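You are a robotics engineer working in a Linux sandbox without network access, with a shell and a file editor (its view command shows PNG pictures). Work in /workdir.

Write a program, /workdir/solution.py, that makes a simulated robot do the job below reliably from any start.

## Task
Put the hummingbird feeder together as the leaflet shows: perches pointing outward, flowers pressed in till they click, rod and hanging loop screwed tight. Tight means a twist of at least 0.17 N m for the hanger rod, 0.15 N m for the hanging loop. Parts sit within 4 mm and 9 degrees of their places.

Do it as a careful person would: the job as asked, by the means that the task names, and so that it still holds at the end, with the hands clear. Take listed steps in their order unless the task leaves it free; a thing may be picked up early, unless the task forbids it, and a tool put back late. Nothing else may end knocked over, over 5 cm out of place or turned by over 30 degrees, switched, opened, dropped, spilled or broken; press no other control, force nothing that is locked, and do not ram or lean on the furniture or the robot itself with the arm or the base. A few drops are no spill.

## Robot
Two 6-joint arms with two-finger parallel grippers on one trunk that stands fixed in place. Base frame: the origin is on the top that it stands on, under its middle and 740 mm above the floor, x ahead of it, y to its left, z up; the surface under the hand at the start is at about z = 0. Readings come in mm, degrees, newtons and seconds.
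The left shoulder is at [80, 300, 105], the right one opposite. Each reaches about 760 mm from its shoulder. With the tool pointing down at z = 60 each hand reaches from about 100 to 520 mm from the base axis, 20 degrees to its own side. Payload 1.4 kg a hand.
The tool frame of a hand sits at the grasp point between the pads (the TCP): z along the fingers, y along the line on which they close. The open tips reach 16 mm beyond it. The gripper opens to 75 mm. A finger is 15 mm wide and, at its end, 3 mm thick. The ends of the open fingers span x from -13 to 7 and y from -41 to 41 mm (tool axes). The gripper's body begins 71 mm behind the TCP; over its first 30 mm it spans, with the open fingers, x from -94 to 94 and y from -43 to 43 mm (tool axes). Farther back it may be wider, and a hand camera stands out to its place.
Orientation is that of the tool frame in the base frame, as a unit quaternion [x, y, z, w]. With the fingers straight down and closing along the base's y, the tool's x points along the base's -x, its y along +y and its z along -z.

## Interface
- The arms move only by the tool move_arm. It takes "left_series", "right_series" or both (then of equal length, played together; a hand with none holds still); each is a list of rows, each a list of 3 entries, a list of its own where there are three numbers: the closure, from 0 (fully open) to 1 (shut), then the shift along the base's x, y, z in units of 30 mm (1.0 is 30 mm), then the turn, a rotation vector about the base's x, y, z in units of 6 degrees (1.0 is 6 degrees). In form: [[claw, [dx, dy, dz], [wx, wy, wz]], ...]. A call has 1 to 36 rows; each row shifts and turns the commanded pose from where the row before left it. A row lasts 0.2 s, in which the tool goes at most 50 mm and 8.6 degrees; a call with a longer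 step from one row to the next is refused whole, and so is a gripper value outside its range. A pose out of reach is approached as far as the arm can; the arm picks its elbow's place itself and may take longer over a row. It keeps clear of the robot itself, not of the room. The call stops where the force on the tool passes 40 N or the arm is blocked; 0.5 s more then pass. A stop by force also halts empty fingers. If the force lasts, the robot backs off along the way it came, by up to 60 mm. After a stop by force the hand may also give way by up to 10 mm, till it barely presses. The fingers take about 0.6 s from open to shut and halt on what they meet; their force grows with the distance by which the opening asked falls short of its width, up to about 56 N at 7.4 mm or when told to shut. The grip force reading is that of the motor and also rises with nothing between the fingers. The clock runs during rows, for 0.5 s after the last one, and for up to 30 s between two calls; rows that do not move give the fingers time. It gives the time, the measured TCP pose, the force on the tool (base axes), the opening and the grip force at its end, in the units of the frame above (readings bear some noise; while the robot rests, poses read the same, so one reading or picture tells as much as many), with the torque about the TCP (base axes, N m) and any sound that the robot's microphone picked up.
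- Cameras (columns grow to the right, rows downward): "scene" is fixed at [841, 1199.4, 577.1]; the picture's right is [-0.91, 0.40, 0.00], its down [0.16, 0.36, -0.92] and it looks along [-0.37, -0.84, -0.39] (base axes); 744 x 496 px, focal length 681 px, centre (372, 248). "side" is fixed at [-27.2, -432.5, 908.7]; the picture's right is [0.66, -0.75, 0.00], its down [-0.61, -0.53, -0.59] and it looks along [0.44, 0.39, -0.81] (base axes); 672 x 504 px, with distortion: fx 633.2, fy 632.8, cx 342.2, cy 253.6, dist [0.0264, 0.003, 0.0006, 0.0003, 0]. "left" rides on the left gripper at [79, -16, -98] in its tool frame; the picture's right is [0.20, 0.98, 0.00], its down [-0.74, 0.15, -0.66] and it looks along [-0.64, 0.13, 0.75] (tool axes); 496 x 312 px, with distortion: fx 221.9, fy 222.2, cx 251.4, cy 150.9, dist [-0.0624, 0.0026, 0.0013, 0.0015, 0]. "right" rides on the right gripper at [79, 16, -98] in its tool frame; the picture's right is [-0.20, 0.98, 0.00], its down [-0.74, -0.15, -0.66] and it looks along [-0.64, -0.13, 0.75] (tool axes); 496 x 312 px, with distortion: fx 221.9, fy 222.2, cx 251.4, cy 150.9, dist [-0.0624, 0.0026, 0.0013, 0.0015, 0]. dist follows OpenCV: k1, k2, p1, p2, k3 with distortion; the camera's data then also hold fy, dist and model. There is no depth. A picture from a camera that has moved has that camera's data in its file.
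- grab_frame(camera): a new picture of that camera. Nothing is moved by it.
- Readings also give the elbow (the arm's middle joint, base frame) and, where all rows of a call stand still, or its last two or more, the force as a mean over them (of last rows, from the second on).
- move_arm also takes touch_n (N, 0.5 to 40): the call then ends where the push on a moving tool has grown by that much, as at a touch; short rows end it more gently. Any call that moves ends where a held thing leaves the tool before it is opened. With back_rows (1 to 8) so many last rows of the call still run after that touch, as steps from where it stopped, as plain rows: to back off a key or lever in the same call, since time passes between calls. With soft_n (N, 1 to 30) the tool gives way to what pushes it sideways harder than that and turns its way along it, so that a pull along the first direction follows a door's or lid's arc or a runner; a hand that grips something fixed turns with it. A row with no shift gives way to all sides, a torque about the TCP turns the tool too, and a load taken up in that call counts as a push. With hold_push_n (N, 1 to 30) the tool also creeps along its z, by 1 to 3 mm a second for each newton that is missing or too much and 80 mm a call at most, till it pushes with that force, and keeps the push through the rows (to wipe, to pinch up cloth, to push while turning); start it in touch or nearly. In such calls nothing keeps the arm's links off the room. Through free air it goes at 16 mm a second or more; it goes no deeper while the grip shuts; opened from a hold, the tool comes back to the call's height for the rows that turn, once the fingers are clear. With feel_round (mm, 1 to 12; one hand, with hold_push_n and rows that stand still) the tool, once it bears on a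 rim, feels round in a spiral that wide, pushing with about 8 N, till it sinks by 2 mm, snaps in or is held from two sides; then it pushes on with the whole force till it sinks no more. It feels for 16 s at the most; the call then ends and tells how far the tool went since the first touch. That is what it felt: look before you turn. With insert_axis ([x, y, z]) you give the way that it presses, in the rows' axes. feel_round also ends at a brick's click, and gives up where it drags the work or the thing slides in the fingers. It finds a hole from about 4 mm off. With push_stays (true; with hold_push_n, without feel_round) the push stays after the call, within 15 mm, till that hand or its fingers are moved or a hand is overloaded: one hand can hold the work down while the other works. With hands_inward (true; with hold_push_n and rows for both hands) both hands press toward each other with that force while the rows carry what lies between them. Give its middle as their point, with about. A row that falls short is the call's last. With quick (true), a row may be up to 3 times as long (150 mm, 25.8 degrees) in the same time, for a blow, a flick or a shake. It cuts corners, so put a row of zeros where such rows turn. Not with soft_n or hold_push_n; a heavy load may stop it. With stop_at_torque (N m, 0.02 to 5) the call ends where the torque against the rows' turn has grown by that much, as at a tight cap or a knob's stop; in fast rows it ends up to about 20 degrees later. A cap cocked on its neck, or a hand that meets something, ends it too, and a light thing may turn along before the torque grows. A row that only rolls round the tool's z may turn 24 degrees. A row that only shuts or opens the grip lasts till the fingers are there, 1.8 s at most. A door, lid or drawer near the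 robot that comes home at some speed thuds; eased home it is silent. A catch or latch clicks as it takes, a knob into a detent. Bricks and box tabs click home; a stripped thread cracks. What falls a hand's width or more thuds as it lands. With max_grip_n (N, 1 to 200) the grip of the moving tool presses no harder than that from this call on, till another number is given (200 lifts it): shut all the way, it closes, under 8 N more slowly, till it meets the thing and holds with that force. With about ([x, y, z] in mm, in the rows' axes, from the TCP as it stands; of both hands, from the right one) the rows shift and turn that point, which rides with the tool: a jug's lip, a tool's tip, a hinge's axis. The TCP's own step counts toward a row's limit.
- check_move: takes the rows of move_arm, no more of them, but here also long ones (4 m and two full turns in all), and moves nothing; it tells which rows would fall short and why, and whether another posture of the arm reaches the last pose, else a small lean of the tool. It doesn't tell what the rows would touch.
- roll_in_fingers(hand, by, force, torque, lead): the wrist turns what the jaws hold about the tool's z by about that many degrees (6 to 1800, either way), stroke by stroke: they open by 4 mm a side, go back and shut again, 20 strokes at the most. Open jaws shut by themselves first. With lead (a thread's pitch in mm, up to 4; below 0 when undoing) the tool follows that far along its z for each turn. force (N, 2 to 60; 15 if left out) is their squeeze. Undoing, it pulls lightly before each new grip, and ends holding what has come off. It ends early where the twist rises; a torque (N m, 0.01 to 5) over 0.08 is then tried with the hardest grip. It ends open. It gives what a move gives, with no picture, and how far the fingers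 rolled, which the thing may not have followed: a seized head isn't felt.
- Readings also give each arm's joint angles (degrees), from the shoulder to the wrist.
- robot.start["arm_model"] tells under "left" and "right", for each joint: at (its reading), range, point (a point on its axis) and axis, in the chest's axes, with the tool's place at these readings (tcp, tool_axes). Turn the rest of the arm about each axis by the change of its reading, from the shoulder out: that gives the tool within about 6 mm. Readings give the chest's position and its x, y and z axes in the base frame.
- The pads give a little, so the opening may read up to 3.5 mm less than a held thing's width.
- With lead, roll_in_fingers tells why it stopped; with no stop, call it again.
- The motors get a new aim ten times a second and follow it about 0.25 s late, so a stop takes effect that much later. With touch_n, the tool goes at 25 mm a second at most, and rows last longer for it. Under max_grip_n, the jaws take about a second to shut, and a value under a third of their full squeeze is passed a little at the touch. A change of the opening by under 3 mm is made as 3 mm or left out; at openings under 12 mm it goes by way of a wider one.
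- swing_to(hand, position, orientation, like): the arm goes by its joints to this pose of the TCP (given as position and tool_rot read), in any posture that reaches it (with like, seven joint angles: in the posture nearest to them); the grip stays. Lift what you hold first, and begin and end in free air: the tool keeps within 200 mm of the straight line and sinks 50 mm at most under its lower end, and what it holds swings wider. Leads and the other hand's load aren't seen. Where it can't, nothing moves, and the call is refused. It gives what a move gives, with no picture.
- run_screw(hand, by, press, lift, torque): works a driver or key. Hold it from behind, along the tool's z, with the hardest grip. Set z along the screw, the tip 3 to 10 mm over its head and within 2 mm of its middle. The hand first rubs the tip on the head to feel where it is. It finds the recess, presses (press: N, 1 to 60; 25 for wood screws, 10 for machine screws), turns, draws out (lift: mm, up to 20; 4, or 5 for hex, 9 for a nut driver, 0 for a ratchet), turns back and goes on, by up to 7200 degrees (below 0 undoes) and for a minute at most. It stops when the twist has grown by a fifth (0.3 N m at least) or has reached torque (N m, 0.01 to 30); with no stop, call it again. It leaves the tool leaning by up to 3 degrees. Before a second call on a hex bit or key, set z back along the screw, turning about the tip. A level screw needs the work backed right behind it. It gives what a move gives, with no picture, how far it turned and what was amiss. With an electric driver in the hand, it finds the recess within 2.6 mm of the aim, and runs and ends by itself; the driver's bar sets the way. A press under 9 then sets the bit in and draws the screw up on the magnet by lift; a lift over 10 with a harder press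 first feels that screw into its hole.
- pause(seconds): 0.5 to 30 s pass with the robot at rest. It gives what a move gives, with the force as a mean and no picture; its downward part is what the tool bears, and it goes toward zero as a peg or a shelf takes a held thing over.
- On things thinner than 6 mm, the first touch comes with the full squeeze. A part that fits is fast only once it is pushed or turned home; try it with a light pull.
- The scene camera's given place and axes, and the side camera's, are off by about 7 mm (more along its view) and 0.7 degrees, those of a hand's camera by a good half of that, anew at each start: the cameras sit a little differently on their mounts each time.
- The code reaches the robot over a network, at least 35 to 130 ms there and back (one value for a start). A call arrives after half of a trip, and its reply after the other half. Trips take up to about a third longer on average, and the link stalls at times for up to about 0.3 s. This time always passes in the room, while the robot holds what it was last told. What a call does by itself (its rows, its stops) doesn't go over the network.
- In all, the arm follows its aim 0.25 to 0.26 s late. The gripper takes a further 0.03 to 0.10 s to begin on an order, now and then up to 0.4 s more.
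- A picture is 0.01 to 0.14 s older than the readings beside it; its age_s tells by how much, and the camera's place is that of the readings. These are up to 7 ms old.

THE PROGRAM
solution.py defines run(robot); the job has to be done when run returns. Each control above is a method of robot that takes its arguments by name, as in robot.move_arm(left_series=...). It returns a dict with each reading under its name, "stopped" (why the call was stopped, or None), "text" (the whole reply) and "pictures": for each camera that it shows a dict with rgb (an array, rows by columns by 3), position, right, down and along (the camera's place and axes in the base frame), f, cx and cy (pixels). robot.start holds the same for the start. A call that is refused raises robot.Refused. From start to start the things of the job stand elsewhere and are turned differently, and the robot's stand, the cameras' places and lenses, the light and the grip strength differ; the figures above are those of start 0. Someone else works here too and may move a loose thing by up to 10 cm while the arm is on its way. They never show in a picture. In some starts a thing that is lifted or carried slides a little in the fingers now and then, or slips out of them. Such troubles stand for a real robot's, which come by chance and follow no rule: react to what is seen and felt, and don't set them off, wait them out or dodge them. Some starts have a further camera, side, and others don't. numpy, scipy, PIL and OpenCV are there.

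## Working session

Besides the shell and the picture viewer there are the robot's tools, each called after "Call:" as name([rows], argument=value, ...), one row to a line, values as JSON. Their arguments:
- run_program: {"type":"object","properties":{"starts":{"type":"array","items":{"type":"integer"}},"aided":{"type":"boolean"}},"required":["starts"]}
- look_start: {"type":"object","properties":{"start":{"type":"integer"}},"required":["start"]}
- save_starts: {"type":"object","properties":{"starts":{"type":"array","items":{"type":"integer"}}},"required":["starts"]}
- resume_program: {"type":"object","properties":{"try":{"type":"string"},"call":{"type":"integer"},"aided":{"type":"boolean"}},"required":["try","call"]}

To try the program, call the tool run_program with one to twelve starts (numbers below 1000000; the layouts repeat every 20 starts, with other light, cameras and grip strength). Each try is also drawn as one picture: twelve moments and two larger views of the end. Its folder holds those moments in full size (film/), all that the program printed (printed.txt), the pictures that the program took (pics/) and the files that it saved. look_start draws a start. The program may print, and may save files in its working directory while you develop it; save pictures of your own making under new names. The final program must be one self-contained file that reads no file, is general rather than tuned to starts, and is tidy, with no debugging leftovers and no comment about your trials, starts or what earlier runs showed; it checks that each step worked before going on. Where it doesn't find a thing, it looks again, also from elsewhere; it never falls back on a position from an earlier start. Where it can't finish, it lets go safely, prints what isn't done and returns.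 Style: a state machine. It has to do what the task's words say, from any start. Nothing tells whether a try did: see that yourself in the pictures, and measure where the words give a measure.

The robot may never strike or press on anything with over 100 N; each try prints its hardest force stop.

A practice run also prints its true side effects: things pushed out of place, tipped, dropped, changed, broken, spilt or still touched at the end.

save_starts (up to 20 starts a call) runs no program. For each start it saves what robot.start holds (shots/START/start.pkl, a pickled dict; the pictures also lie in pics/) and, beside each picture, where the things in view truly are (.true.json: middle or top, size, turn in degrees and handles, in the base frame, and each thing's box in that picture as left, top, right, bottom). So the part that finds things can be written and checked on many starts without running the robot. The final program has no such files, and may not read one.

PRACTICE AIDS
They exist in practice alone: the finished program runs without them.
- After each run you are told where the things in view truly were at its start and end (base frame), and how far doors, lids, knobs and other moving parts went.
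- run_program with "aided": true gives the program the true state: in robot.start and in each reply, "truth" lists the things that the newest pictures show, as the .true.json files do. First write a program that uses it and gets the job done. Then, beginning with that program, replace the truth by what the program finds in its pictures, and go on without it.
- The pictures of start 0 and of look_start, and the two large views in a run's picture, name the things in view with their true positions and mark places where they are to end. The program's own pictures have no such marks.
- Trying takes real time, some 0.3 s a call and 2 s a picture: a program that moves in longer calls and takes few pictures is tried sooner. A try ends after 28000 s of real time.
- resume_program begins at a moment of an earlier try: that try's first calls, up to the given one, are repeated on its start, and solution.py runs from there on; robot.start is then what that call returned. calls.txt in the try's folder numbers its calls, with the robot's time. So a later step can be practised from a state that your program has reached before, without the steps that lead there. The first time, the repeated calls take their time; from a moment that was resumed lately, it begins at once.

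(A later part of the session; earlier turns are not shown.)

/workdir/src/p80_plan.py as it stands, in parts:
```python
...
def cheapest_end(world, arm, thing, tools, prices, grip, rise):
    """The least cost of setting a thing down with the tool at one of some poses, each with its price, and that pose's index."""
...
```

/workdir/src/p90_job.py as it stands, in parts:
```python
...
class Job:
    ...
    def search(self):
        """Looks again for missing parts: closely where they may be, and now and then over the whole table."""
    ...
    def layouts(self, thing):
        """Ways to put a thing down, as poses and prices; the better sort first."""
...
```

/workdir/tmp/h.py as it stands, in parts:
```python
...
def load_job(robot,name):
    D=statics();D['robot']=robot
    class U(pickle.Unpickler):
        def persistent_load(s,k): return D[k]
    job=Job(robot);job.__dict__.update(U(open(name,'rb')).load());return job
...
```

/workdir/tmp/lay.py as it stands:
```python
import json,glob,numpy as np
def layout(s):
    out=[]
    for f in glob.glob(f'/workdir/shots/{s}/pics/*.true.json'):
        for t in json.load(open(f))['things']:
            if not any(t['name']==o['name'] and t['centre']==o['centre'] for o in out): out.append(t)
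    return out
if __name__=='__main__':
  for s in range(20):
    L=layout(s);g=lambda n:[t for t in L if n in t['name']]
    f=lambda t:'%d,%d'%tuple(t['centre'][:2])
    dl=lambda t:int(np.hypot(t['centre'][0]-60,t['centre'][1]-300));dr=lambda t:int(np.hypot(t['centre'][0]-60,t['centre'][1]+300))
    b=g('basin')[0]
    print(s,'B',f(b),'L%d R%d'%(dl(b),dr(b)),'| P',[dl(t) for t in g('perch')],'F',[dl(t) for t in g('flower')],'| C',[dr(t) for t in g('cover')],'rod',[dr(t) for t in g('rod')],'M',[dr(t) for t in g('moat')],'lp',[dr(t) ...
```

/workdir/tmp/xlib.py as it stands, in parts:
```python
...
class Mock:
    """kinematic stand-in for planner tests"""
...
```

```bash
cd /workdir && cat src/p20_*.py
```

```text
# ---------------------------------------------------------------- pictures
class View:
    """A picture, the pose T of its camera, and what stands in front of the things looked for."""

    def __init__(self, picture, T=None, blockers=None):
        self.rgb = np.asarray(picture["rgb"]).astype(np.float32)
        self.height, self.width = self.rgb.shape[:2]
        self.focal = np.array([picture["f"], picture.get("fy", picture["f"])], float)
        self.centre = np.array([picture["cx"], picture["cy"]], float) - 0.5
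        self.dist = np.asarray(picture.get("dist", np.zeros(5)), float)
        self.T = stated_pose(picture) if T is None else T
        self.blockers = blockers
        self.white = None
        self.clear = np.ones((self.height, self.width), np.float32)   # 0 where the robot is in the way
        self.known = np.zeros_like(self.clear)                        # 1 where a thing that has been found shows
        self._maps = {}

    def pixels(self, P):
        """Pixels of points that are given in the camera's frame."""
        x, y = (P[:, :2] / np.maximum(P[:, 2:], 1.0)).T
        k1, k2, p1, p2, k3 = self.dist
        r2 = np.minimum(x * x + y * y, 3.0)
        k = 1 + r2 * (k1 + r2 * (k2 + r2 * k3))
        return np.c_[x * k + 2 * p1 * x * y + p2 * (r2 + 2 * x * x),
                     y * k + 2 * p2 * x * y + p1 * (r2 + 2 * y * y)] * self.focal + self.centre

    def project(self, points):
        return self.pixels(apply(inv(self.T), np.atleast_2d(points)))

    def rays(self, pixels):
        """Directions in the camera's frame, with a depth of one."""
        pixels = np.atleast_2d(pixels)
        rays = np.c_[(pixels - self.centre) / self.focal, np.ones(len(pixels))]
        for _ in range(8):
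            rays[:, :2] += (pixels - self.pixels(rays)) / self.focal
        return rays

    def on_level(self, pixels, z):
        """Where the rays through pixels meet the level plane at height z."""
        d = self.rays(pixels) @ self.T[:3, :3].T
        return self.T[:3, 3] + d * ((z - self.T[2, 3]) / np.minimum(d[:, 2], -1e-3))[:, None]

    def inside(self, pixels, border=0):
        return ((pixels >= border) & (pixels <= np.array([self.width, self.height]) - 1 - border)).all(-1)

    def silhouette(self, mesh):
        """The pixels that a mesh covers."""
        P = apply(inv(self.T), mesh.V)
        mask = np.zeros((self.height, self.width), np.uint8)
        facing = (mesh.N * (mesh.V[mesh.F[:, 0]] - self.T[:3, 3])).sum(1) < 0
        for corners in np.round(self.pixels(P) * 16).astype(np.int32)[mesh.F[facing & (P[mesh.F, 2] > 10).all(1)]]:
            cv2.fillConvexPoly(mask, corners, 1, cv2.LINE_8, 4)
        return mask

    def hide(self, balls):
        """Marks what the gripper and some balls cover as not seen."""
        mask = cv2.dilate(self.silhouette(self.blockers.at(self.T)), np.ones((11, 11), np.uint8))
        P = apply(inv(self.T), balls[:, :3])
        for centre, depth, radius in zip(self.pixels(P), P[:, 2], balls[:, 3]):
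            if depth > 1.5 * radius:
                cv2.circle(mask, centre.astype(int).tolist(), int(1.2 * radius * self.focal[0] / depth + 4), 1, -1)
        self.clear = 1 - mask.astype(np.float32)

    def explain(self, mesh):
        """Marks the pixels that a mesh accounts for."""
        mask = cv2.dilate(self.silhouette(mesh), np.ones((5, 5), np.uint8)).astype(np.float32)
        self.known = np.maximum(self.known, mask * self.chance(WOOD) if mesh.material[0] == WOOD else mask)

    def news(self, material):
        return self.chance(material) * (1 - self.known)

    def worth(self, point):
        """How good a look this view has of a point; 0 if it doesn't see it."""
        P = apply(inv(self.T), point)
        pixel = self.pixels(P[None])
        if P[2] < 0.55 * norm(P) or not self.inside(pixel, 4)[0]:
            return 0.0
        around = pixel + np.array([[0, 0], [1, 0], [-1, 0], [0, 1], [0, -1]]) * 14 * self.focal / P[2]
        return float((sample(self.clear, around[None])[0] * self.inside(around)).mean() ** 2 * 200 / max(norm(P), 120))

    def log_tones(self):
        r, g, b = cv2.split(np.log(cv2.GaussianBlur(self.rgb, (0, 0), 0.6) + 8))
        return np.dstack([(r + g + b) / 3, r - g, g - b])

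    def own_white(self):
        """The tones of the table, going by this picture alone."""
        tones = self.log_tones()[::4, ::4].reshape(-1, 3)
        plain = (np.abs(tones[:, 1]) < 0.22) & (np.abs(tones[:, 2]) < 0.3) & (tones[:, 0] > np.percentile(tones[:, 0], 80) - 0.7)
        return np.median(tones[plain] if plain.sum() > 50 else tones, 0)

    def balance(self, white):
        self.white, self._maps = white, {}

    def tones(self):
        """Log lightness, redness and yellowness of each pixel, measured from the table's."""
        if "tones" not in self._maps:
            self._maps["tones"] = cv2.split(self.log_tones() - (self.own_white() if self.white is None else self.white).astype(np.float32))
        return self._maps["tones"]

    def chance(self, material):
        """How much each pixel looks like a material, from 0 to 1."""
        if material not in self._maps:
            self._maps[material] = colour_chance(material, *self.tones()).astype(np.float32)
        return self._maps[material]


def stated_pose(picture):
    u, _, v = np.linalg.svd(np.stack([picture["right"], picture["down"], picture["along"]], 1))
    return pose(u @ v, picture["position"])


def colour_chance(material, light, red, yellow):
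    if material == GREEN:
        return sigmoid((-red - 0.22) / 0.05)
    if material == RED:
        return sigmoid((red - 0.45) / 0.08) * sigmoid((0.3 * red - yellow) / 0.06)
    if material == YELLOW:
        return sigmoid((yellow - 0.42) / 0.08) * sigmoid((0.08 + 0.16 * yellow - red) / 0.04)
    if material == BRASS:
        return sigmoid((yellow + 0.5 * red - 0.42) / 0.08) * sigmoid((0.8 * yellow - red) / 0.06)
    if material in (COPPER, ORANGE):
        return sigmoid((red - 0.26) / 0.05) * sigmoid((red - 0.45 * yellow) / 0.05)
    if material in (BLACK, FINGER):
        return sigmoid((-light - 0.6) / 0.12) * sigmoid((0.3 - np.hypot(red + 0.08, yellow + 0.1)) / 0.05)
    if material == WOOD:
        return sigmoid((yellow - 0.08) / 0.025) * sigmoid((0.45 - yellow) / 0.05) * sigmoid((0.25 - np.abs(red)) / 0.04)
    if material == PAPER:
        return sigmoid((light - 0.12) / 0.1) * sigmoid((0.06 - yellow) / 0.025)
    return np.full_like(light, 0.5)


def sample(image, pixels):
    pixels = pixels.astype(np.float32)
    return cv2.remap(image, pixels[..., 0], pixels[..., 1], cv2.INTER_LINEAR, borderMode=cv2.BORDER_REPLICATE)


# ---------------------------------------------------------------- fitting models to edges
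class Outline:
    """Points on the edges of a posed mesh that a view can see, with what lies on either side."""

    def __init__(self, view, mesh, T, others=None, most=260):
        C = inv(view.T) @ T
        V = apply(C, mesh.V)
        E, f1, f2, sharp, convex = mesh.edges()
        facing = ((mesh.N @ C[:3, :3].T) * V[mesh.F[:, 0]]).sum(1) < 0
        a, b = V[E[:, 0]], V[E[:, 1]]
        shown = np.where(facing[f1] == facing[f2], sharp & facing[f1], convex)
        shown = np.flatnonzero(shown & (np.minimum(a[:, 2], b[:, 2]) > 15))
        pa, pb = view.pixels(a[shown]), view.pixels(b[shown])
        length = np.linalg.norm(pb - pa, axis=1) * (view.inside(pa, -40) | view.inside(pb, -40))
        ends = np.cumsum(length)
        total = ends[-1] if len(ends) else 0.0
        self.spacing = max(1.5, total / most)
        along = np.arange(self.spacing / 2, total, self.spacing)
        k = np.searchsorted(ends, along)
        t = (1 - (ends[k] - along) / length[k])[:, None]
        self.edge, self.t = E[shown[k]], t
        P = a[shown[k]] * (1 - t) + b[shown[k]] * t
        self.pixel = view.pixels(P)
        tangent = unit(view.pixels(P + 0.3 * unit(b[shown[k]] - a[shown[k]])) - self.pixel)
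        self.normal = np.c_[tangent[:, 1], -tangent[:, 0]]
        self.point = apply(inv(C), P)
        self.inner = self.outer = np.zeros(len(P), int)
        self.all = len(P)
        if not len(P):
            return
        F, material, N = mesh.F, mesh.material, mesh.N @ C[:3, :3].T
        for extra in (None if others is None else others.at(inv(view.T)), view.blockers):
            if extra is not None:
                F, V = np.vstack([F, extra.F + len(V)]), np.vstack([V, extra.V])
                material, N = np.concatenate([material, extra.material]), np.vstack([N, extra.N])
        ray = P / P[:, 2:]
        aside = np.c_[1.3 * self.normal / view.focal, np.zeros(len(P))]
        face, depth = (v.reshape(3, -1) for v in cast(V, F, np.vstack([ray, ray - aside, ray + aside])))
        flip = depth[2] < depth[1]
        self.normal[flip] *= -1
        near, far = np.where(flip, face[2], face[1]), np.where(flip, face[1], face[2])
        material = np.append(material, NOTHING)
        self.inner, self.outer = material[near], material[far]
        step = np.abs(depth[1] - depth[2]) > 0.03 * P[:, 2]
        distinct = (self.inner != self.outer) | step | ((N[near] * N[far]).sum(1) < 0.85)
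        own = ((near >= 0) & (near < len(mesh.F))) | ((far >= 0) & (far < len(mesh.F)) & (self.inner != FINGER))
        self.keep((depth[0] > P[:, 2] - 0.8) & (near >= 0) & own & distinct & view.inside(self.pixel, 2))

    def keep(self, which):
        for name in ("edge", "t", "pixel", "normal", "point", "inner", "outer"):
            setattr(self, name, getattr(self, name)[which])

    def border(self):
        """Which points part two materials that differ in colour."""
        alike = np.isin(self.inner, (BLACK, FINGER)) & np.isin(self.outer, (BLACK, FINGER))
        return (self.inner != self.outer) & ~alike


def edge_candidates(view, outline, reach):
    """Offsets along each normal at which the picture has an edge, and how well each one suits."""
    steps = np.arange(-reach - 3, reach + 3.01, 0.5)
    line = outline.pixel[:, None] + steps[None, :, None] * outline.normal[:, None]
    beside = outline.normal[:, None, ::-1] * [1, -1]
    colour = (sample(view.rgb, line - beside) + sample(view.rgb, line) + sample(view.rgb, line + beside)) / 3
    shiny = (outline.inner == BRASS) & outline.border()
    grey = colour[shiny].mean(2, keepdims=True)
    colour[shiny] = (colour[shiny] + 8) / (grey + 8) * (0.35 * grey + 0.65 * grey.mean(1, keepdims=True))
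    slope = np.linalg.norm(colour[:, 8:-4] + colour[:, 7:-5] - colour[:, 5:-7] - colour[:, 4:-8], axis=2) / 2
    lightness = np.minimum(colour[:, 9:-3].mean(2), colour[:, 3:-9].mean(2))
    before, middle, after = slope[:, :-2], slope[:, 1:-1], slope[:, 2:]
    peak = (middle > before) & (middle >= after)
    offset = steps[7:-7] + 0.25 * np.clip((after - before) / (2 * middle - before - after + 1e-6), -1, 1)
    strength = (middle / (5 + 0.12 * lightness[:, 1:-1])) ** 2
    suits = np.zeros_like(middle)
    border = outline.border()
    for inner, outer in set(zip(outline.inner, outline.outer)):
        rows = (outline.inner == inner) & (outline.outer == outer)
        mine = sample(view.chance(outer if inner == HOLE else inner), line[rows])
        low, high = (mine[:, 2:-12] + mine[:, 4:-10]) / 2, (mine[:, 12:-2] + mine[:, 10:-4]) / 2
        if inner == HOLE:
            suits[rows] = 0.8 * high
        elif outer == HOLE:
            suits[rows] = 0.8 * low
        elif border[rows][0]:
            suits[rows] = low * (1 - high) + 0.08 * low + 0.01
        else:
            suits[rows] = 0.4 * low * high
    return offset, peak * suits * strength / (1 + strength) * view.inside(line[:, 7:-7], 1)


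def pixel_jacobian(view, T, outline, pivot):
    """Offsets of the outline's points along their normals, and their change with a small motion."""
    world = apply(T, outline.point)
    P = apply(inv(view.T), world)
    n = outline.normal * view.focal
    along = np.c_[n, -(n * P[:, :2]).sum(1) / P[:, 2]] / P[:, 2:] @ view.T[:3, :3].T
    offset = ((view.pixels(P) - outline.pixel) * outline.normal).sum(1)
    return offset, np.c_[along, np.cross(world - pivot, along)]


def match(candidates, offset, blur):
    """Each point's distance to the edge that it most likely belongs to, and its weight."""
    where, suits = candidates
    miss = where - offset[:, None]
    weight = suits * np.exp(-0.5 * (miss / blur) ** 2)
    sharp = weight ** 2
    return (sharp * miss).sum(1) / (sharp.sum(1) + 1e-12), weight.sum(1) / (weight.sum(1) + 0.15)


def spread(shift_mm, turn_deg, axes=None):
    """The information matrix of a pose that is known to these tolerances along the given axes."""
    info = np.diag(1 / np.r_[np.broadcast_to(shift_mm, 3), np.broadcast_to(turn_deg, 3) * DEG] ** 2)
    frame = np.kron(np.eye(2), np.eye(3) if axes is None else axes)
    return frame @ info @ frame.T


def difference(T, prior, centre):
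    return np.r_[apply(T, centre) - apply(prior, centre), rotvec(T[:3, :3] @ prior[:3, :3].T)]


class Fit:
    """A fitted pose T, with how well the pictures bear out the model's border (score, a share) and inner edges (detail)."""

    def __init__(self, T, score=0.0, detail=0.0, seen=0.0, info=None):
        self.T, self.score, self.detail, self.seen, self.info = T, score, detail, seen, info


def fit(views, mesh, T, info, others=None, reach=8, prior=None, centre=None, most=260):
    """Moves a mesh from pose T until its edges lie on those of the pictures, which may look a little swollen or shrunk."""
    prior = T if prior is None else prior
    centre = (mesh.V.min(0) + mesh.V.max(0)) / 2 if centre is None else centre
    swell = 0.0
    for span in [r for r in (16, 8, 4) if r <= reach] + [2.5]:
        outlines = [(v, o) for v in views for o in [Outline(v, mesh, T, others, most)] if len(o.point)]
        if not outlines:
            return Fit(T)
        found = [edge_candidates(v, o, span) for v, o in outlines]
        for blur in np.geomspace(span * 0.55, max(span * 0.22, 0.6), 5):
            pivot = apply(T, centre)
            H, g = np.pad(info, (0, 1)), np.r_[-info @ difference(T, prior, centre), -swell / 0.25 ** 2]
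            H[6, 6] = 1 / 0.25 ** 2
            good, count = np.zeros(2), 0.0
            for (view, outline), candidates in zip(outlines, found):
                offset, J = pixel_jacobian(view, T, outline, pivot)
                border = outline.border()
                J = np.c_[J, outline.outer == NOTHING]
                miss, weight = match(candidates, offset + swell * J[:, 6], blur)
                inner = outline.outer == outline.inner
                inner |= np.isin(outline.inner, (HOLE, ORANGE)) | np.isin(outline.outer, (HOLE, ORANGE))
                good += outline.spacing * np.array([(weight[border] > 0.5).sum(), (weight[inner] - 0.2).sum()])
                count += outline.spacing * border.sum()
                weight = weight * min(outline.spacing / 4, 1) / (0.7 * blur) ** 2
                H += J.T @ (J * weight[:, None])
                g += J.T @ (weight * miss)
            step = np.linalg.solve(H, g)
            T, swell = moved(turned(T, rotation(step[3:6]), pivot), step[:3]), swell + step[6]
    return Fit(T, *good / max(count, 1), count, H[:6, :6] - np.outer(H[6, :6], H[6, :6]) / H[6, 6])


def best_shift(view, mesh, T, reach, others=None):
    """Slides a mesh across the picture to where its colours agree best with it."""
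    outline = Outline(view, mesh, T, others, 200)
    outline.keep(outline.border() & (outline.inner != HOLE))
    if len(outline.point) < 8:
        return T
    stride = max(1.5, reach / 14)
    steps = np.arange(-reach, reach + 0.1, stride)
    shifts = np.stack(np.meshgrid(steps, steps), -1).reshape(-1, 1, 2)
    score = -0.08 * len(outline.point) * (shifts[:, 0] ** 2).sum(1) / reach ** 2
    for material in set(outline.inner):
        rows = outline.inner == material
        at, across = outline.pixel[rows] + shifts, max(1.8, 0.8 * stride) * outline.normal[rows]
        score += (sample(view.chance(material), at - across) - sample(view.chance(material), at + across)).sum(1)
    middle = outline.pixel.mean(0)
    before, after = view.rays([middle, middle + shifts[score.argmax(), 0]]) @ view.T[:3, :3].T
    return turned(T, align(before, after), view.T[:3, 3])
```

```bash
cd /workdir && cat src/p70_*.py
```

```text
# ---------------------------------------------------------------- finding things
SPACING = 4.0
TABLE = np.stack(np.meshgrid(np.arange(40, 720, SPACING), np.arange(-720, 720, SPACING), indexing="ij"), -1)


def on_table(z, cells=TABLE):
    return np.concatenate([cells, np.full(cells.shape[:-1] + (1,), float(z))], -1)


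def agreement(views, images, points):
    """What the views, on average, show at some points; low where hardly any of them sees the point."""
    total, weight = np.zeros(points.shape[:-1]), 0.15
    for view, image in zip(views, images):
        P = apply(inv(view.T), points.reshape(-1, 3))
        distance = np.linalg.norm(P, axis=1)
        pixels = view.pixels(P).reshape(points.shape[:-1] + (2,))
        seen = ((P[:, 2] > 0.55 * distance) * np.minimum(350 / distance, 1) ** 2).reshape(total.shape)
        seen = seen * view.inside(pixels) * sample(view.clear, pixels)
        total, weight = total + seen * sample(image, pixels), weight + seen
    return total / weight


def around(spot, radius):
    return np.linalg.norm(TABLE - spot[:2], axis=-1) < radius


def peaks(level, apart, least, most=12):
    """The cells of a map of the table that stand out, the highest first."""
    level, found = level.copy(), []
    while len(found) < most and level.max() > least:
        cell = np.unravel_index(level.argmax(), level.shape)
        found.append(cell)
        level[around(TABLE[cell], apart)] = 0
    return found


def smooth(image, sigma):
    return cv2.GaussianBlur(image, (0, 0), sigma)


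def credit(found):
    return found.score * min(found.seen / 250, 1)


def sight_basin(view, mesh, T, turns=(0,)):
    """The basin, with what is on it, as one view has it, when the view's own pose may be some degrees off."""
    if not view.inside(view.project(apply(T, BASIN.centre)), 25)[0]:
        return Fit(T)
    T = best_shift(view, mesh, T, 42)
    return max((fit([view], mesh, T @ pose(rz(turn * DEG)), spread(25, 8), reach=16, most=400) for turn in turns), key=credit)


def levelled(T):
    return pose(rz(heading(T[:3, 0])), (*T[:2, 3], 0))


def find_basin(views, mesh, facing=0.0):
    """The pose of the basin, turned by at most an eighth from a heading; None if it isn't seen."""
    colour = RED if RED in mesh.material else GREEN
    level = smooth(agreement(views, [view.chance(colour) for view in views], on_table(30)), 30 / SPACING)
    for cell in peaks(level, 120, 0.15, 4):
        T = pose(rz(facing), (*TABLE[cell], 0))
        found = max([Fit(T)] + [sight_basin(view, mesh, T, range(-45, 45, 15)) for view in best_views(views, apply(T, BASIN.centre), 3)], key=credit)
        if credit(found) > 0.6:
            return levelled(found.T)
    return None


def edge_probes(start, end, inward):
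    """Points (x, y, z, weight) along both sides of an edge; those on the thing count for it, the others against."""
    line = np.linspace(start, end, int(norm(np.subtract(end, start)) / 12) + 1)
    return np.vstack([np.c_[line + k * np.array(inward), np.full(len(line), np.sign(k))] for k in (-14, -6, 6, 14)])


def rim_probes(kind):
    x, y, z = kind.mesh.V.max(0)
    return np.vstack([edge_probes((s * x, -y, z), (s * x, y, z), (-s, 0, 0)) for s in (1, -1)]
                     + [edge_probes((-x, s * y, z), (x, s * y, z), (0, -s, 0)) for s in (1, -1)])


FURNISHINGS = [(TRAY, rim_probes(TRAY), range(-90, 90, 3)), (BOARD, rim_probes(BOARD), range(-90, 90, 3)),
               (LEAFLET, np.vstack([edge_probes((0, -210, 2), (0, 210, 2), (1, 0, 0))]
                                   + [edge_probes((0.7 * z - 12, s * 210, z), (0.7 * z + 12, s * 210, z), (0, -s, 0))
                                      for s in (1, -1) for z in (20, 45, 70)]), range(-45, 45, 2))]


def find_furnishing(views, kind, probes, turns):
    """Slides the probes of a large thing over the table; returns the best pose and how well it suits."""
    images = [view.news(kind.material) for view in views]
    levels = {z: agreement(views, images, on_table(z)) for z in set(probes[:, 2])}
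    best, half = (0.0, None), int(kind.size / SPACING) + 6
    for turn in turns:
        cells = np.round((probes[:, :3] @ rz(turn * DEG).T)[:, :2] / SPACING).astype(int) + half
        score = 0
        for z, level in levels.items():
            kernel, rows = np.zeros((2 * half + 1,) * 2), probes[:, 2] == z
            np.add.at(kernel, tuple(cells[rows].T), probes[rows, 3])
            score = score + cv2.filter2D(level, -1, kernel * 2 / len(probes), borderType=cv2.BORDER_CONSTANT)
        if score.max() > best[0]:
            best = score.max(), pose(rz(turn * DEG), (*TABLE[np.unravel_index(score.argmax(), score.shape)], 0))
    return best


def spread_directions(count):
    k = np.arange(count)
    return (spins(2, k * 2.39996) @ spins(1, np.arccos(1 - 2 * k / k[-1])))[:, :3, 2]


def attitudes(kind):
    """Groups of ways in which a part may be turned: any way at all, and then round each of its rests."""
    turns, tilts = spins(2, np.arange(0, 360, 18) * DEG), np.array([pose(align(UP, axis)) for axis in spread_directions(150)])
    return [(tilts[:, None] @ turns[:kind.repeat // 18 if kind.repeat > 90 else 1]).reshape(-1, 4, 4)] + [
        turns[:20 if abs(up[2]) < 0.9999 or kind.repeat > 90 else 1] @ pose(align(up, UP)) for up in kind.rests]


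def surface_points(mesh, count):
    """Points spread evenly over a mesh, a little way under its surface."""
    random = np.random.default_rng(0)
    corners = mesh.V[mesh.F]
    area = np.linalg.norm(np.cross(corners[:, 1] - corners[:, 0], corners[:, 2] - corners[:, 0]), axis=1)
    faces = random.choice(len(area), 20 * count, p=area / area.sum())
    points = (random.dirichlet(np.ones(3), len(faces))[:, :, None] * corners[faces]).sum(1) - mesh.N[faces]
    chosen, away = [], np.full(len(points), np.inf)
    while len(chosen) < count:
        chosen.append(points[away.argmax()])
        away = np.minimum(away, np.linalg.norm(points - chosen[-1], axis=1))
    return np.array(chosen)


def best_views(views, point, count):
    """Some good views of a point, from different directions."""
    worth, sight = np.array([view.worth(point) for view in views]), unit([view.T[:3, 3] - point for view in views])
    chosen = []
    while len(chosen) < count and worth.max() > 0.1:
        k = int(worth.argmax())
        chosen.append(views[k])
        worth *= 1 - 0.5 * np.exp(-(1 - sight @ sight[k]) / 0.05)
        worth[k] = 0
    return chosen


def coverage(views, gains, mesh):
    """The area (square mm) of its own colour that a mesh covers, less that of other colours, as the views have it."""
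    middle = mesh.V.mean(0)
    return np.mean([cv2.sumElems(gain * view.silhouette(mesh))[0] * (apply(inv(view.T), middle)[2] / view.focal[0]) ** 2
                    for view, gain in zip(views, gains)])


def likely_poses(views, kind, spot):
    """For each group of attitudes, poses near a spot in which a part lies within what the views show of its colour."""
    voxel, slack = kind.size / 12, 7
    side, height = np.arange(-13 - slack, 14 + slack) * voxel, np.arange(26 + int(40 / voxel) + 1) * voxel
    grid = np.stack(np.meshgrid(spot[0] + side, spot[1] + side, height, indexing="ij"), -1)
    volume = agreement(views, [smooth(view.news(kind.material), 0.8) for view in views], grid.reshape(len(side), -1, 3))
    volume, strides = volume.astype(np.float32).ravel(), np.array([len(side) * len(height), len(height), 1])
    groups = attitudes(kind)
    poses = np.vstack(groups)
    poses[:, :2, 3] = -(poses[:, :2, :3] @ kind.centre)
    poses[:, 2, 3] = -(poses[:, 2, :3] @ kind.mesh.V.T).min(1)
    points = surface_points(kind.mesh, 40) @ poses[:, :3, :3].transpose(0, 2, 1) + poses[:, None, :3, 3]
    cells = np.round(points / voxel + (13 + slack, 13 + slack, 0)).astype(int) @ strides
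    steps = np.array(list(itertools.product(range(-slack, slack + 1), range(-slack, slack + 1), {round(z / voxel) for z in (0, 6, 12, 22, 40)})))
    scores = np.array([volume[cells + step @ strides].mean(1) - 0.04 * (step[2] > 0) for step in steps])
    poses[:, :3, 3] += steps[scores.argmax(0)] * voxel + (*spot[:2], 0)
    ends = np.cumsum([len(group) for group in groups])
    return [group[np.argsort(-score)[:100]] for group, score in zip(np.split(poses, ends[:-1]), np.split(scores.max(0), ends[:-1]))]


def distinct(kind, poses, count):
    """The first few of some poses that differ clearly in how the part lies."""
    chosen = []
    for T in poses:
        if all((gap(T, other)[1] if kind.repeat > 90 else angle_between(T[:3, 2], other[:3, 2]) / DEG) > 28 for other in chosen):
            chosen.append(T)
        if len(chosen) == count:
            break
    return chosen


def other_turns(kind, T):
    """A pose with others about the part's axis, close enough together for its holes or petals to be matched."""
    half = kind.repeat // 2 if kind.repeat <= 90 else 0
    return [T @ pose(rz(turn * DEG)) for turn in range(-half, max(half, 1), min(18, int(460 / kind.size)))]


def settled(kind, T):
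    """A part that seems nearly upright, or nearly on the table, is taken to be quite so."""
    axis = T[:3, 2] * np.sign(T[2, 2])
    T = turned(T, align(axis, UP), apply(T, kind.centre)) if axis[2] > 0.98 else T
    lowest = apply(T, kind.mesh.V)[:, 2].min()
    return moved(T, -lowest * UP) if lowest < 3.5 else T


def locate(views, kind, spot, others):
    """Fits a part near a spot on the table, however it lies."""
    views = best_views(views, np.r_[spot[:2], 12], 6)
    if len(views) < 2:
        return Fit(None)
    groups, views = likely_poses(views, kind, spot), views[:4]
    gains = [(view.chance(kind.material) - 0.4) / 0.6 * view.clear * (1 - view.known) for view in views]
    poses = [T for group in groups for T in distinct(kind, sorted(group, key=lambda T: -coverage(views, gains, kind.mesh.at(T))),
                                                      4 if group is groups[0] else 2)]
    fits = [fit(views, kind.mesh, T, spread(6, 12), others, reach=4, most=160) for T in poses]
    most = max([coverage(views, gains, kind.mesh.at(found.T)) for found in fits] + [1])

    def merit(found):
        mesh = kind.mesh.at(found.T)
        sunk, afloat = max(-mesh.V[:, 2].min() - 2, 0), max(mesh.V[:, 2].min() - 2, 0)
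        rest = 0.1 * sunk + min(0.05 * afloat, 0.3 if others is None else 0.1) + 0.1 * (kind.repeat <= 90 and found.T[2, 2] < -0.5)
        return found.score + 2 * found.detail + coverage(views, gains, mesh) / most - rest

    found = max(fits, key=merit)
    found = max([found] + [fit(views, kind.mesh, T, spread(4, 10), others, reach=4, most=160) for T in other_turns(kind, found.T)], key=merit)
    return found if coverage(views, gains, kind.mesh.at(found.T)) > 0 else Fit(None)


def colour_map(views, kind):
    """How much the views agree, at each cell of the table, on a small thing of a part's colour that is not yet accounted for."""
    images = [smooth(view.news(kind.material), 1.0) for view in views]
    level = np.max([agreement(views, images, on_table(z)) for z in (5, 16, 28, 44)], 0) ** 2
    level = smooth(level, (20 if kind is COVER else 5) / SPACING) - smooth(level, 1.5 * kind.size / SPACING)
    return level * (distance_to(STAND, on_table(5).reshape(-1, 3)) > 2).reshape(level.shape)


def find_parts(world, views, kind, count, within=True):
    """Adds up to so many parts of a kind from the cells within the search; returns the spots that need a closer look."""
    level, doubtful = colour_map(views, kind) * within, []
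    while count and len(doubtful) < 4 and level.max() > 0.03:
        spot = TABLE[np.unravel_index(level.argmax(), level.shape)]
        found = locate(views, kind, spot, world.meshes_near(spot, kind.size + 20))
        within = within & ~around(spot, 0.7 * kind.size)
        if found.score > 0.66:
            world.add(kind, settled(kind, found.T), views)
            count -= 1
            level = colour_map(views, kind) if count else level
        else:
            doubtful.append((found.score + level.max(), spot))
        level = level * within
    return [spot for _, spot in sorted(doubtful, key=lambda pair: -pair[0])]


def better(found, rivals, margin=0.08):
    """A fit, unless one of some others is clearly better."""
    best = max(rivals, key=lambda rival: rival.score, default=found)
    return best if best.score > found.score + margin else found


def true_turn(views, kind, found, info, others):
    """Tries the cover at other turns, since only its small holes tell how it is turned."""
    turns = other_turns(kind, found.T) if kind is COVER and found.score < 0.9 else ()
    return better(found, [fit(views, kind.mesh, T, info, others, reach=4) for T in turns], 0.05)


def refit(views, thing, others):
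    """Fits a part that should lie about where it did, nearly as high and as tilted."""
    kind, tolerance = thing.kind, spread((8, 8, 1.2), (2.5, 2.5, 8))
    found = fit(views, kind.mesh, best_shift(views[0], kind.mesh, thing.T, 14, others), tolerance, others, prior=thing.T)
    return true_turn(views, kind, found, tolerance, others)


def fit_held(view, arm, others=None):
    """Fits the thing in an arm's fingers; it may have slid, or swung round the line on which they close."""
    kind, tool = arm.load.kind, arm.pose
    tolerance = spread((2.5, 1, 2.5), (3, 8, 3), tool[:3, :3])
    found = fit([view], kind.mesh, tool @ arm.hold, tolerance, others, centre=apply(inv(arm.hold), (0, 0, 9)))
    found = true_turn([view], kind, found, tolerance, others)
    for swings in ((0,), (-15, 15), (-35, 35)):
        guesses = [turned(tool @ arm.hold, rotation(tool[:3, 1] * swing * DEG), apply(tool, (0, 0, 9))) for swing in swings if found.score < 0.7]
        found = better(found, [fit([view], kind.mesh, best_shift(view, kind.mesh, T, 16, others), tolerance / 3, others, prior=T) for T in guesses])
    return found
```

```bash
cd /workdir && cat tmp/xlib.py | head -80; dmesg 2>/dev/null | tail -3; cat > tmp/mem1.py <<'EOF'
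from h import *
import resource
job=load_job(Mock(1),'/workdir/runs/042_start1/st/714_lay_down.pkl')
def mem(): return resource.getrusage(resource.RUSAGE_SELF).ru_maxrss/1024
print(mem());t=time.time()
m=job.move;arm,thing=m.arm,m.thing
for goals,prices in job.layouts(thing):
    print(len(goals),mem(),time.time()-t)
    k=cheapest_end(job.world,arm,thing,goals@inv(arm.hold),prices,m.grip,LIFT);print(k,mem(),time.time()-t)
EOF
cd tmp && python mem1.py
```

```text
# experiment helpers (aided)
from dev import *
from lay import layout
KN={'feeder basin':BASIN,'feeder cover':COVER,'feeding flower':FLOWER,'bird perch':PERCH,'ant moat':MOAT,'hanger rod':ROD,'hanging loop':LOOP}
TC={'basin':(0,0,34),'cover':(0,0,10),'flower':(0,0,10.5),'perch':(14.5,0,15.5),'moat':(0,0,10),'rod':(0,0,53.5),'loop':(0,0,25.5)}
LEAF=Kind('leaflet',box(-210,210,-96,96,0,265,WOOD),[block(-225,225,-12,40,0,330,pose(rx(-36*DEG),(0,-100,0)))])
def tpose(t):
    k=KN[t['name']];R=rz(t['yaw']*DEG)@(ry if k is not LOOP else rx)(t['tilt']*DEG)
    return pose(R,np.array(t['centre'])-R@TC[k.name])
def truth_world(arms,things):
    W=World(arms)
    for t in things:
        if t['name'] in KN: W.things.append(Thing(KN[t['name']],tpose(t)))
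        elif t['name']=='leaflet': W.things.append(Thing(LEAF,pose(rz(t['yaw']*DEG),t['centre'][:2]+[0])))
    return W
def do_calib(W,n=8):
    basin=W.all(BASIN)[0];S=[];F={}
    for arm in W.arms: arm.resync()
    for arm in W.arms: W.park(arm)
    for arm in W.arms:
        Q=vantages(W,arm,basin.centre,200,340,1500,40)
        vs=[]
        for q in varied(Q,arm.q,n):
            W.go(arm,q);v=arm.picture();vs.append(v)
            f=fit([v],BASIN.mesh,best_shift(v,BASIN.mesh,basin.T,36),spread(25,8),reach=16,most=400)
            if f.score>.55: S.append(Sighting(v,basin,f))
        F[arm]=fit_fingers(arm,vs);W.park(arm)
    m=calibrate(W.arms,S,F)
    print('cal',basin.T[:2,3],round(heading(basin.T[:3,0])/DEG,1),np.round(m,1))
    for a in W.arms: print(a.name,a.offsets/DEG,a.base[:3,3],rotvec(a.base[:3,:3])/DEG,a.mount[:3,3]-stated_mount(a.side)[:3,3],round(F[a].score,2))
def save_state(W,name):
    pickle.dump(([{k:(v.__dict__ if k=='lag' else v) for k,v in a.__dict__.items() if k not in('robot','reply','load')} for a in W.arms],[(t.kind.name,t.T,t.place) for t in W.things],[W.things.index(a.load) if a.load else None for a in W.arms]),open(f'/workdir/tmp/st_{name}.pkl','wb'))
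def load_state(robot,name):
    A,T,L=pickle.load(open(f'/workdir/tmp/st_{name}.pkl','rb'));arms=[Arm(robot,'left'),Arm(robot,'right')];W=World(arms)
    K={k.name:k for k in list(KN.values())+[LEAF]}
    for n,t,p in T: W.things.append(Thing(K[n],t));W.things[-1].place=p
    for a,d,l in zip(arms,A,L): lag=d.pop('lag',{});a.__dict__.update(d);a.lag.__dict__.update(lag);a.load=None if l is None else W.things[l]
    return W
class Counted:
    def __init__(s,robot): s.r=robot;s.n=0;s.start=robot.start;s.Refused=robot.Refused;s.last=robot.start
    def __getattr__(s,k):
        def f(**a):
            s.n+=1;s.last=getattr(s.r,k)(**a)
            for key,val in s.last.items():
                if key not in s.start and key not in('stopped','text') and 'mean force' not in key and 'joints allow' not in key and key not in('heard','taken') and k!='check_move': print('KEY',key,str(val)[:150])
            for w in ('click','crack','thud'):
                if w in s.last.get('text',''): t=s.last['text'];i=t.index(w);print('TEXT',repr(t[max(0,i-60):i+60]))
            return s.last
        return f
def pinches(centre,closing,depth,step=10):
    out=[]
    for y in (np.array(closing,float),-np.array(closing,float)):
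        z0=unit(np.cross(y,np.cross(-UP,y))) if abs(y[2])<.9 else X_AXIS
        for a in range(0,360,step):
            z=rotation(y*a*DEG)@z0
            out.append(pose(np.c_[np.cross(y,z),y,z],centre)@shift(1+(9-depth)*.4,0,-depth))
    return np.array(out)
def rate(W,arm,tools,width,lift=35,skip=(),other=False):
    up=tools.copy();up[:,2,3]+=lift
    Q0,Q1=arm.reach(tools),arm.reach(up)
    room=np.minimum(room_in_joints(Q0),room_in_joints(Q1));ok=room>3
    clear=np.full(len(tools),-9.)
    if ok.any():
        b=hand_balls(arm.side,width)
        clear[ok]=np.min([W.clearance(arm,Q0[ok]+t*(Q1-Q0)[ok],b,skip,other,15) for t in (0,.3,1)],0)
    tilt=np.arccos(np.clip(-tools[:,2,2],-1,1))/DEG
    return np.where(ok&(clear>.5),3*np.exp(-room/8)+4*np.exp(-np.maximum(clear,0)/2.5)+(tilt/40)**2,np.inf),room,clear
PICS=[]
def shot(v,items,text='',**k): PICS.append(label(overlay(v,items,**k),text))
def flush(name='m.png',cols=5):
    if PICS: mont(PICS,name,cols)
def st(arm,ref=None):
    T=arm.pose
    return 'p %s%s F %s M %s w %.1f %s'%(T[:3,3] if ref is None else T[:3,3]-ref[:3,3],'' if ref is None else ' r %s'%(rotvec(T[:3,:3]@ref[:3,:3].T)/DEG),arm.felt[:3].round(1),arm.felt[3:],arm.width,arm.heard.strip())
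def tr(robot,name): return [(t['centre'],t['yaw'],t['tilt']) for t in robot.last.get('truth',[]) if name in t['name']]
def near(W,kind,x,y): return min(W.all(kind),key=lambda t:np.hypot(t.centre[0]-x,t.centre[1]-y))
def choose(W,arm,thing,G,goal,w0,w1,skip=()):
    c0,_,_=rate(W,arm,G,w0);G1=goal@inv(thing.T)@G;c1,_,_=rate(W,arm,G1,w1,skip=skip)
    k=int(np.argmin(c0+c1));print('grasp',k,round(c0[k],1),round(c1[k],1),G[k][:3,2],G1[k][:3,2],G1[k][:3,0]);return inv(thing.T)@G[k]
def pick(W,arm,thing,rel,width,force,lift=40,prior=spread((10,10,1),(1,1,10))):
116.23828125
1924 439.9609375 1.0361273288726807
(np.float64(10.139755832701589), np.int64(272)) 439.9609375 1.0763933658599854
13680 439.9609375 1.220360279083252
(np.float64(31.7398089586983), np.int64(8692)) 439.9609375 1.274399757385254
```

View /workdir/runs/042_start0/m3.png

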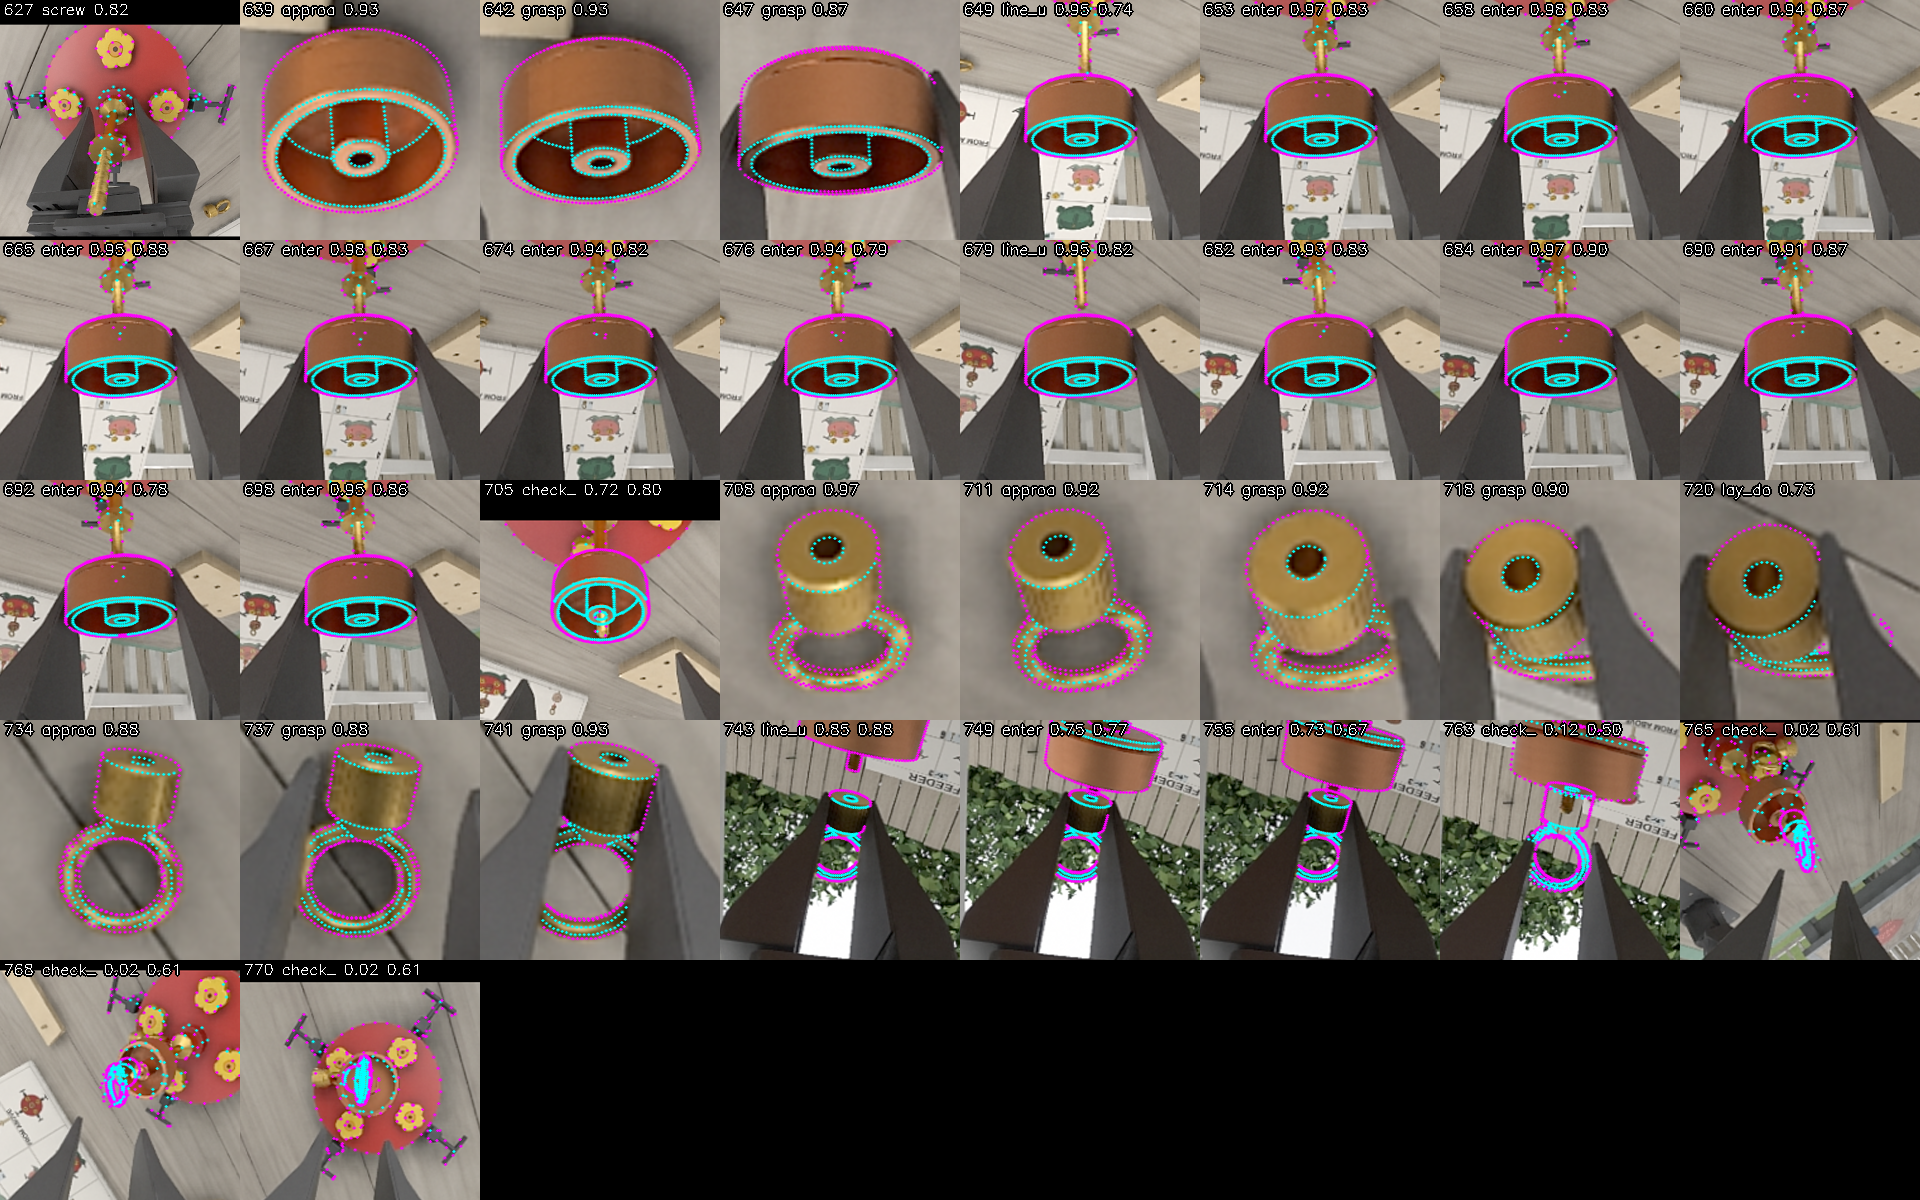

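```bash
cd /workdir && cat > tmp/brief.py <<'EOF'
import sys,re
# compact story of a log
for d in sys.argv[1:]:
    print('==',d);line='';hov=0
    for l in open(f'/workdir/runs/{d}/log.txt'):
        w=l.split()
        if not w: continue
        if w[0]=='plan':
            print(line);m=re.search(r'(left|right) (mount|lay) w ([\d.]+) cost ([\d.inf]+) tilts (\d+) (\d+)',l);line='%s %s %s %s w%s c%s t%s/%s:'%(call,w[1],m[1][0],m[2],m[3],m[4],m[5],m[6])
        elif l[0]!=' ' and len(w)>2 and w[1]=='call':
            call=w[2];st=w[0]
            if st in('search','line_up','find_feeder_again','recover','inspect'): line+=' '+{'search':'S','line_up':'L','find_feeder_again':'FF','recover':'R','inspect':'I'}[st]
            if st=='screw': line+='s'
            if st=='take_thread': line+=' T'
            if st=='end': line+=' '+l.strip()
        elif w[0]=='hover': line+='h'
        elif w[0]=='nod' and st=='enter': line+='[%s]'%w[-1]
        elif w[0]=='stir': line+='~%s'%w[-1]
        elif w[0]=='press' and st=='push_home' and w[1]!='0': line+=' p%s=%s'%(w[1],w[-1])
        elif w[0]=='heard': line+=' <%s>'%' '.join(w[1:])
        elif w[0]=='TROUBLE': line+=' !!(%s @%s)'%(' '.join(w[1:])[:90],call)
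        elif w[0]=='truth' and st=='tighten': line+=' {%s}'%l[l.find('rod-basin'):].strip()
        elif w[0]=='swing' and st=='tighten': line+=' %s:%s'%(w[4],w[w.index('Mz')+1])
        elif w[0]=='STOP' and st in('screw','tighten'): line+='|'
        elif w[0]=='Traceback': line+=' TRACEBACK'
    print(line)
EOF
python tmp/brief.py 042_start0 042_start1 042_start2; grep -h "rod-basin" runs/042_start0/log.txt | awk '{printf "%s ",$(NF-4)}'; echo;  grep -h "rod-basin" runs/042_start1/log.txt | awk '{printf "%s ",$(NF-4)}'; echo;  grep -h "rod-basin" runs/042_start2/log.txt | awk '{printf "%s/%s ",$(NF-4),$(NF-2)}'
```

```text
== 042_start0

69 basin l lay w14 c5.3 t14/14:
90 perch l mount w13.3 c2.8 t14/22: Lhh[11.3] p3=3.2~2.4
121 perch r lay w13.3 c4.3 t22/22: S
146 perch l mount w13.3 c1.9 t21/14: Lhh[17.5]h[16.9]hhh[15.3]~8.2 p3=3.9~-0.7
199 perch l lay w13.3 c6.2 t37/37: S
223 perch r mount w13.3 c2.1 t14/22: Lh[11.9] p3=3.5~2.9
250 perch l lay w13.3 c7.8 t30/29: S
273 perch l mount w13.3 c2.2 t36/0: Lh[12.0] p3=0.1
299 cover r mount w33.5 c1.0 t7/7: Lhhh[10.6] p3=1.6
332 flower l mount w30 c1.3 t7/7: Lh[4.7] p3=1.1 p8=0.6 <snap> p14=0.2
359 flower r mount w30 c1.3 t7/7: Lh[3.9] p3=2.4 p8=2.2 <snap> p14=1.2
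385 flower l mount w30 c1.5 t14/14: Lh[5.5] p3=2.8 p8=2.8 p14=2.7 p20=2.8 p26=1.3
414 flower l lay w8 c39.8 t37/51: S
438 flower r lay w30 c6.6 t31/38:
442 flower r lay w30 c7.3 t26/45: S
464 flower r mount w30 c2.0 t18/22: Lhh[3.1] p3=2.0 p8=2.0 p14=1.9 p20=1.9 p26=-1.1
492 rod r mount w5.5 c1.7 t22/22: Lh[1.9] p3=1.0 Tssssssssssssssssssssss| 27:-0.05 22:0.02 -7:0.28 {rod-basin 328 loop-rod 223 basin -56}
636 moat r mount w49.4 c1.7 t16/29: Lhh[32.2]h[31.1]h[32.1] Lh[32.3]h[32.0]h[25.7] p3=0.9
705 loop r lay w19.7 c10.9 t19/20:
708 loop r lay w19.7 c10.7 t16/19: S
731 loop l mount w19.7 c5.4 t28/74: Lhh[6.6]~-0.1 p3=-4.3 <thud> !!(the loop does not sit in its place @762) R S S S S S S S S S S S S S S R end call 1095 t 2607
== 042_start1

71 basin r lay w14 c3.4 t14/14:
94 perch l mount w13.3 c1.9 t14/22: Lh[9.8] p3=3.3~2.9
120 perch l mount w13.3 c2.2 t14/22: Lhhh[16.1]hh[12.9] p3=2.9
171 perch l mount w13.3 c3.3 t14/22: Lh[10.7] p3=3.7~2.7
195 perch l lay w13.3 c4.5 t15/14: S
219 perch r mount w13.3 c1.9 t21/14: Lhhh[15.0]~8.0 p3=1.1
253 cover r mount w33.5 c1.0 t7/7: Lhh[8.5] p3=1.7
280 flower l mount w30 c1.7 t21/22: Lh[2.8] p3=2.7 p8=2.8 p14=2.8 p20=3.2 p26=2.5
308 flower l mount w30 c1.8 t22/22: Lh[5.0] p3=1.6 <snap> p8=0.6
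331 flower r mount w30 c1.9 t22/22: Lh[3.2] p3=2.8 p8=2.9 p14=3.0 p20=2.5 p26=-1.4
359 flower l mount w30 c2.3 t13/30: Lh[6.5] p3=1.6 <snap> p8=1.0
383 rod r mount w5.5 c1.7 t22/22: Lhh[1.6] p3=0.3 Tssssssssssssssssssssssssssss| 182:0.00 177:0.07 147:0.37 {rod-basin 191 loop-rod 345 basin 92}
567 moat r mount w49.4 c1.6 t22/22: Lh[32.7]h[24.5] p3=1.1
601 loop r lay w19.7 c10.3 t9/7: !!(the right arm was stopped: stopped in row 5 (right hand): the held thing left the tool; th @611) R S
626 loop r mount w19.7 c5.1 t27/74: Lhhh[7.4]hhh[9.7]hhh[7.0] Lhh[7.3]hhh !!(the loop is not seen well in the fingers @692) R
== 042_start2

73 basin l lay w14 c2.7 t15/15:
94 perch l mount w13.3 c1.4 t0/0: !!(the perch is not as it was seen @98) R S
111 perch r mount w13.3 c1.8 t29/7: Lhhh[16.9]hhh[18.0]hhh[18.7] L Lhhh[16.7]hhh[16.7]hhh[17.3] Lhhh[10.7] p3=1.4
225 perch l mount w13.3 c1.9 t21/14: Lh[9.4] p3=1.1
249 perch l mount w13.3 c2.6 t14/23: L L S
274 perch l mount w13.3 c1.8 t20/14: Lhhh[16.8]hhh[17.2]hhh[17.8] Lhhh[9.6] p3=1.6
342 perch l mount w13.3 c6.1 t22/15:
345 perch l lay w13.3 c4.6 t1/0: S
369 perch l mount w13.3 c2.2 t37/0: Lh[9.5] p3=-0.2
391 cover r mount w33.5 c1.1 t7/7: Lh[11.8] p3=2.1
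415 flower l mount w30 c1.3 t7/7: Lh[5.4] p3=0.1 p8=0.1 <snap> p14=-1.1
440 flower r mount w30 c1.4 t14/14: Lh[4.7] p3=2.0 p8=1.6 <snap> p14=1.1
470 flower l mount w30 c1.5 t14/15: Lh[4.3] p3=3.3 p8=3.2 p14=3.1 p20=3.1 p26=1.7
497 flower r mount w30 c1.5 t14/15: Lh[3.6] p3=1.3 p8=1.2 <snap> p14=0.6
521 rod r mount w5.5 c1.7 t22/22: Lh[2.1] p3=0.7 Tssssssssssssssssss| 181:-0.04 176:0.05 146:0.05 !!(the rod is not tight yet @638) R Tsssssssssssss| 181:-0.03 176:0.01 147:0.42 {rod-basin 256 loop-rod 356 basin 25}
728 moat r mount w49.4 c1.6 t22/22: Lh[33.0]h[25.1] p3=0.9
763 loop r mount w19.7 c5.0 t42/59:
766 loop r mount w19.7 c4.8 t41/59: Lh[1.8] p3=2.6 Tsssssss| T 9:-0.01 4:0.05| {rod-basin 252 loop-rod 256 basin 24} I end call 855 t 1723
240 141 41 303 204 104 5 266 168 68 328 229 128 30 291 191 91 352 252 152 53 341 328 
125 46 328 248 169 89 10 290 211 130 51 331 251 171 92 12 292 213 132 54 333 254 173 94 15 294 218 202 191 
194/48 121/121 46/196 331/271 258/344 183/59 107/135 32/210 317/285 241/1 167/75 92/150 17/226 311/298 236/14 160/90 89/163 68/184 328/284 258/354 189/63 121/131 53/199 345/267 275/337 206/46 139/113 70/182 3/249 294/318 272/340 256/356 256/249 256/69 256/249 256/69 256/249 256/69 255/266 252/256 
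```

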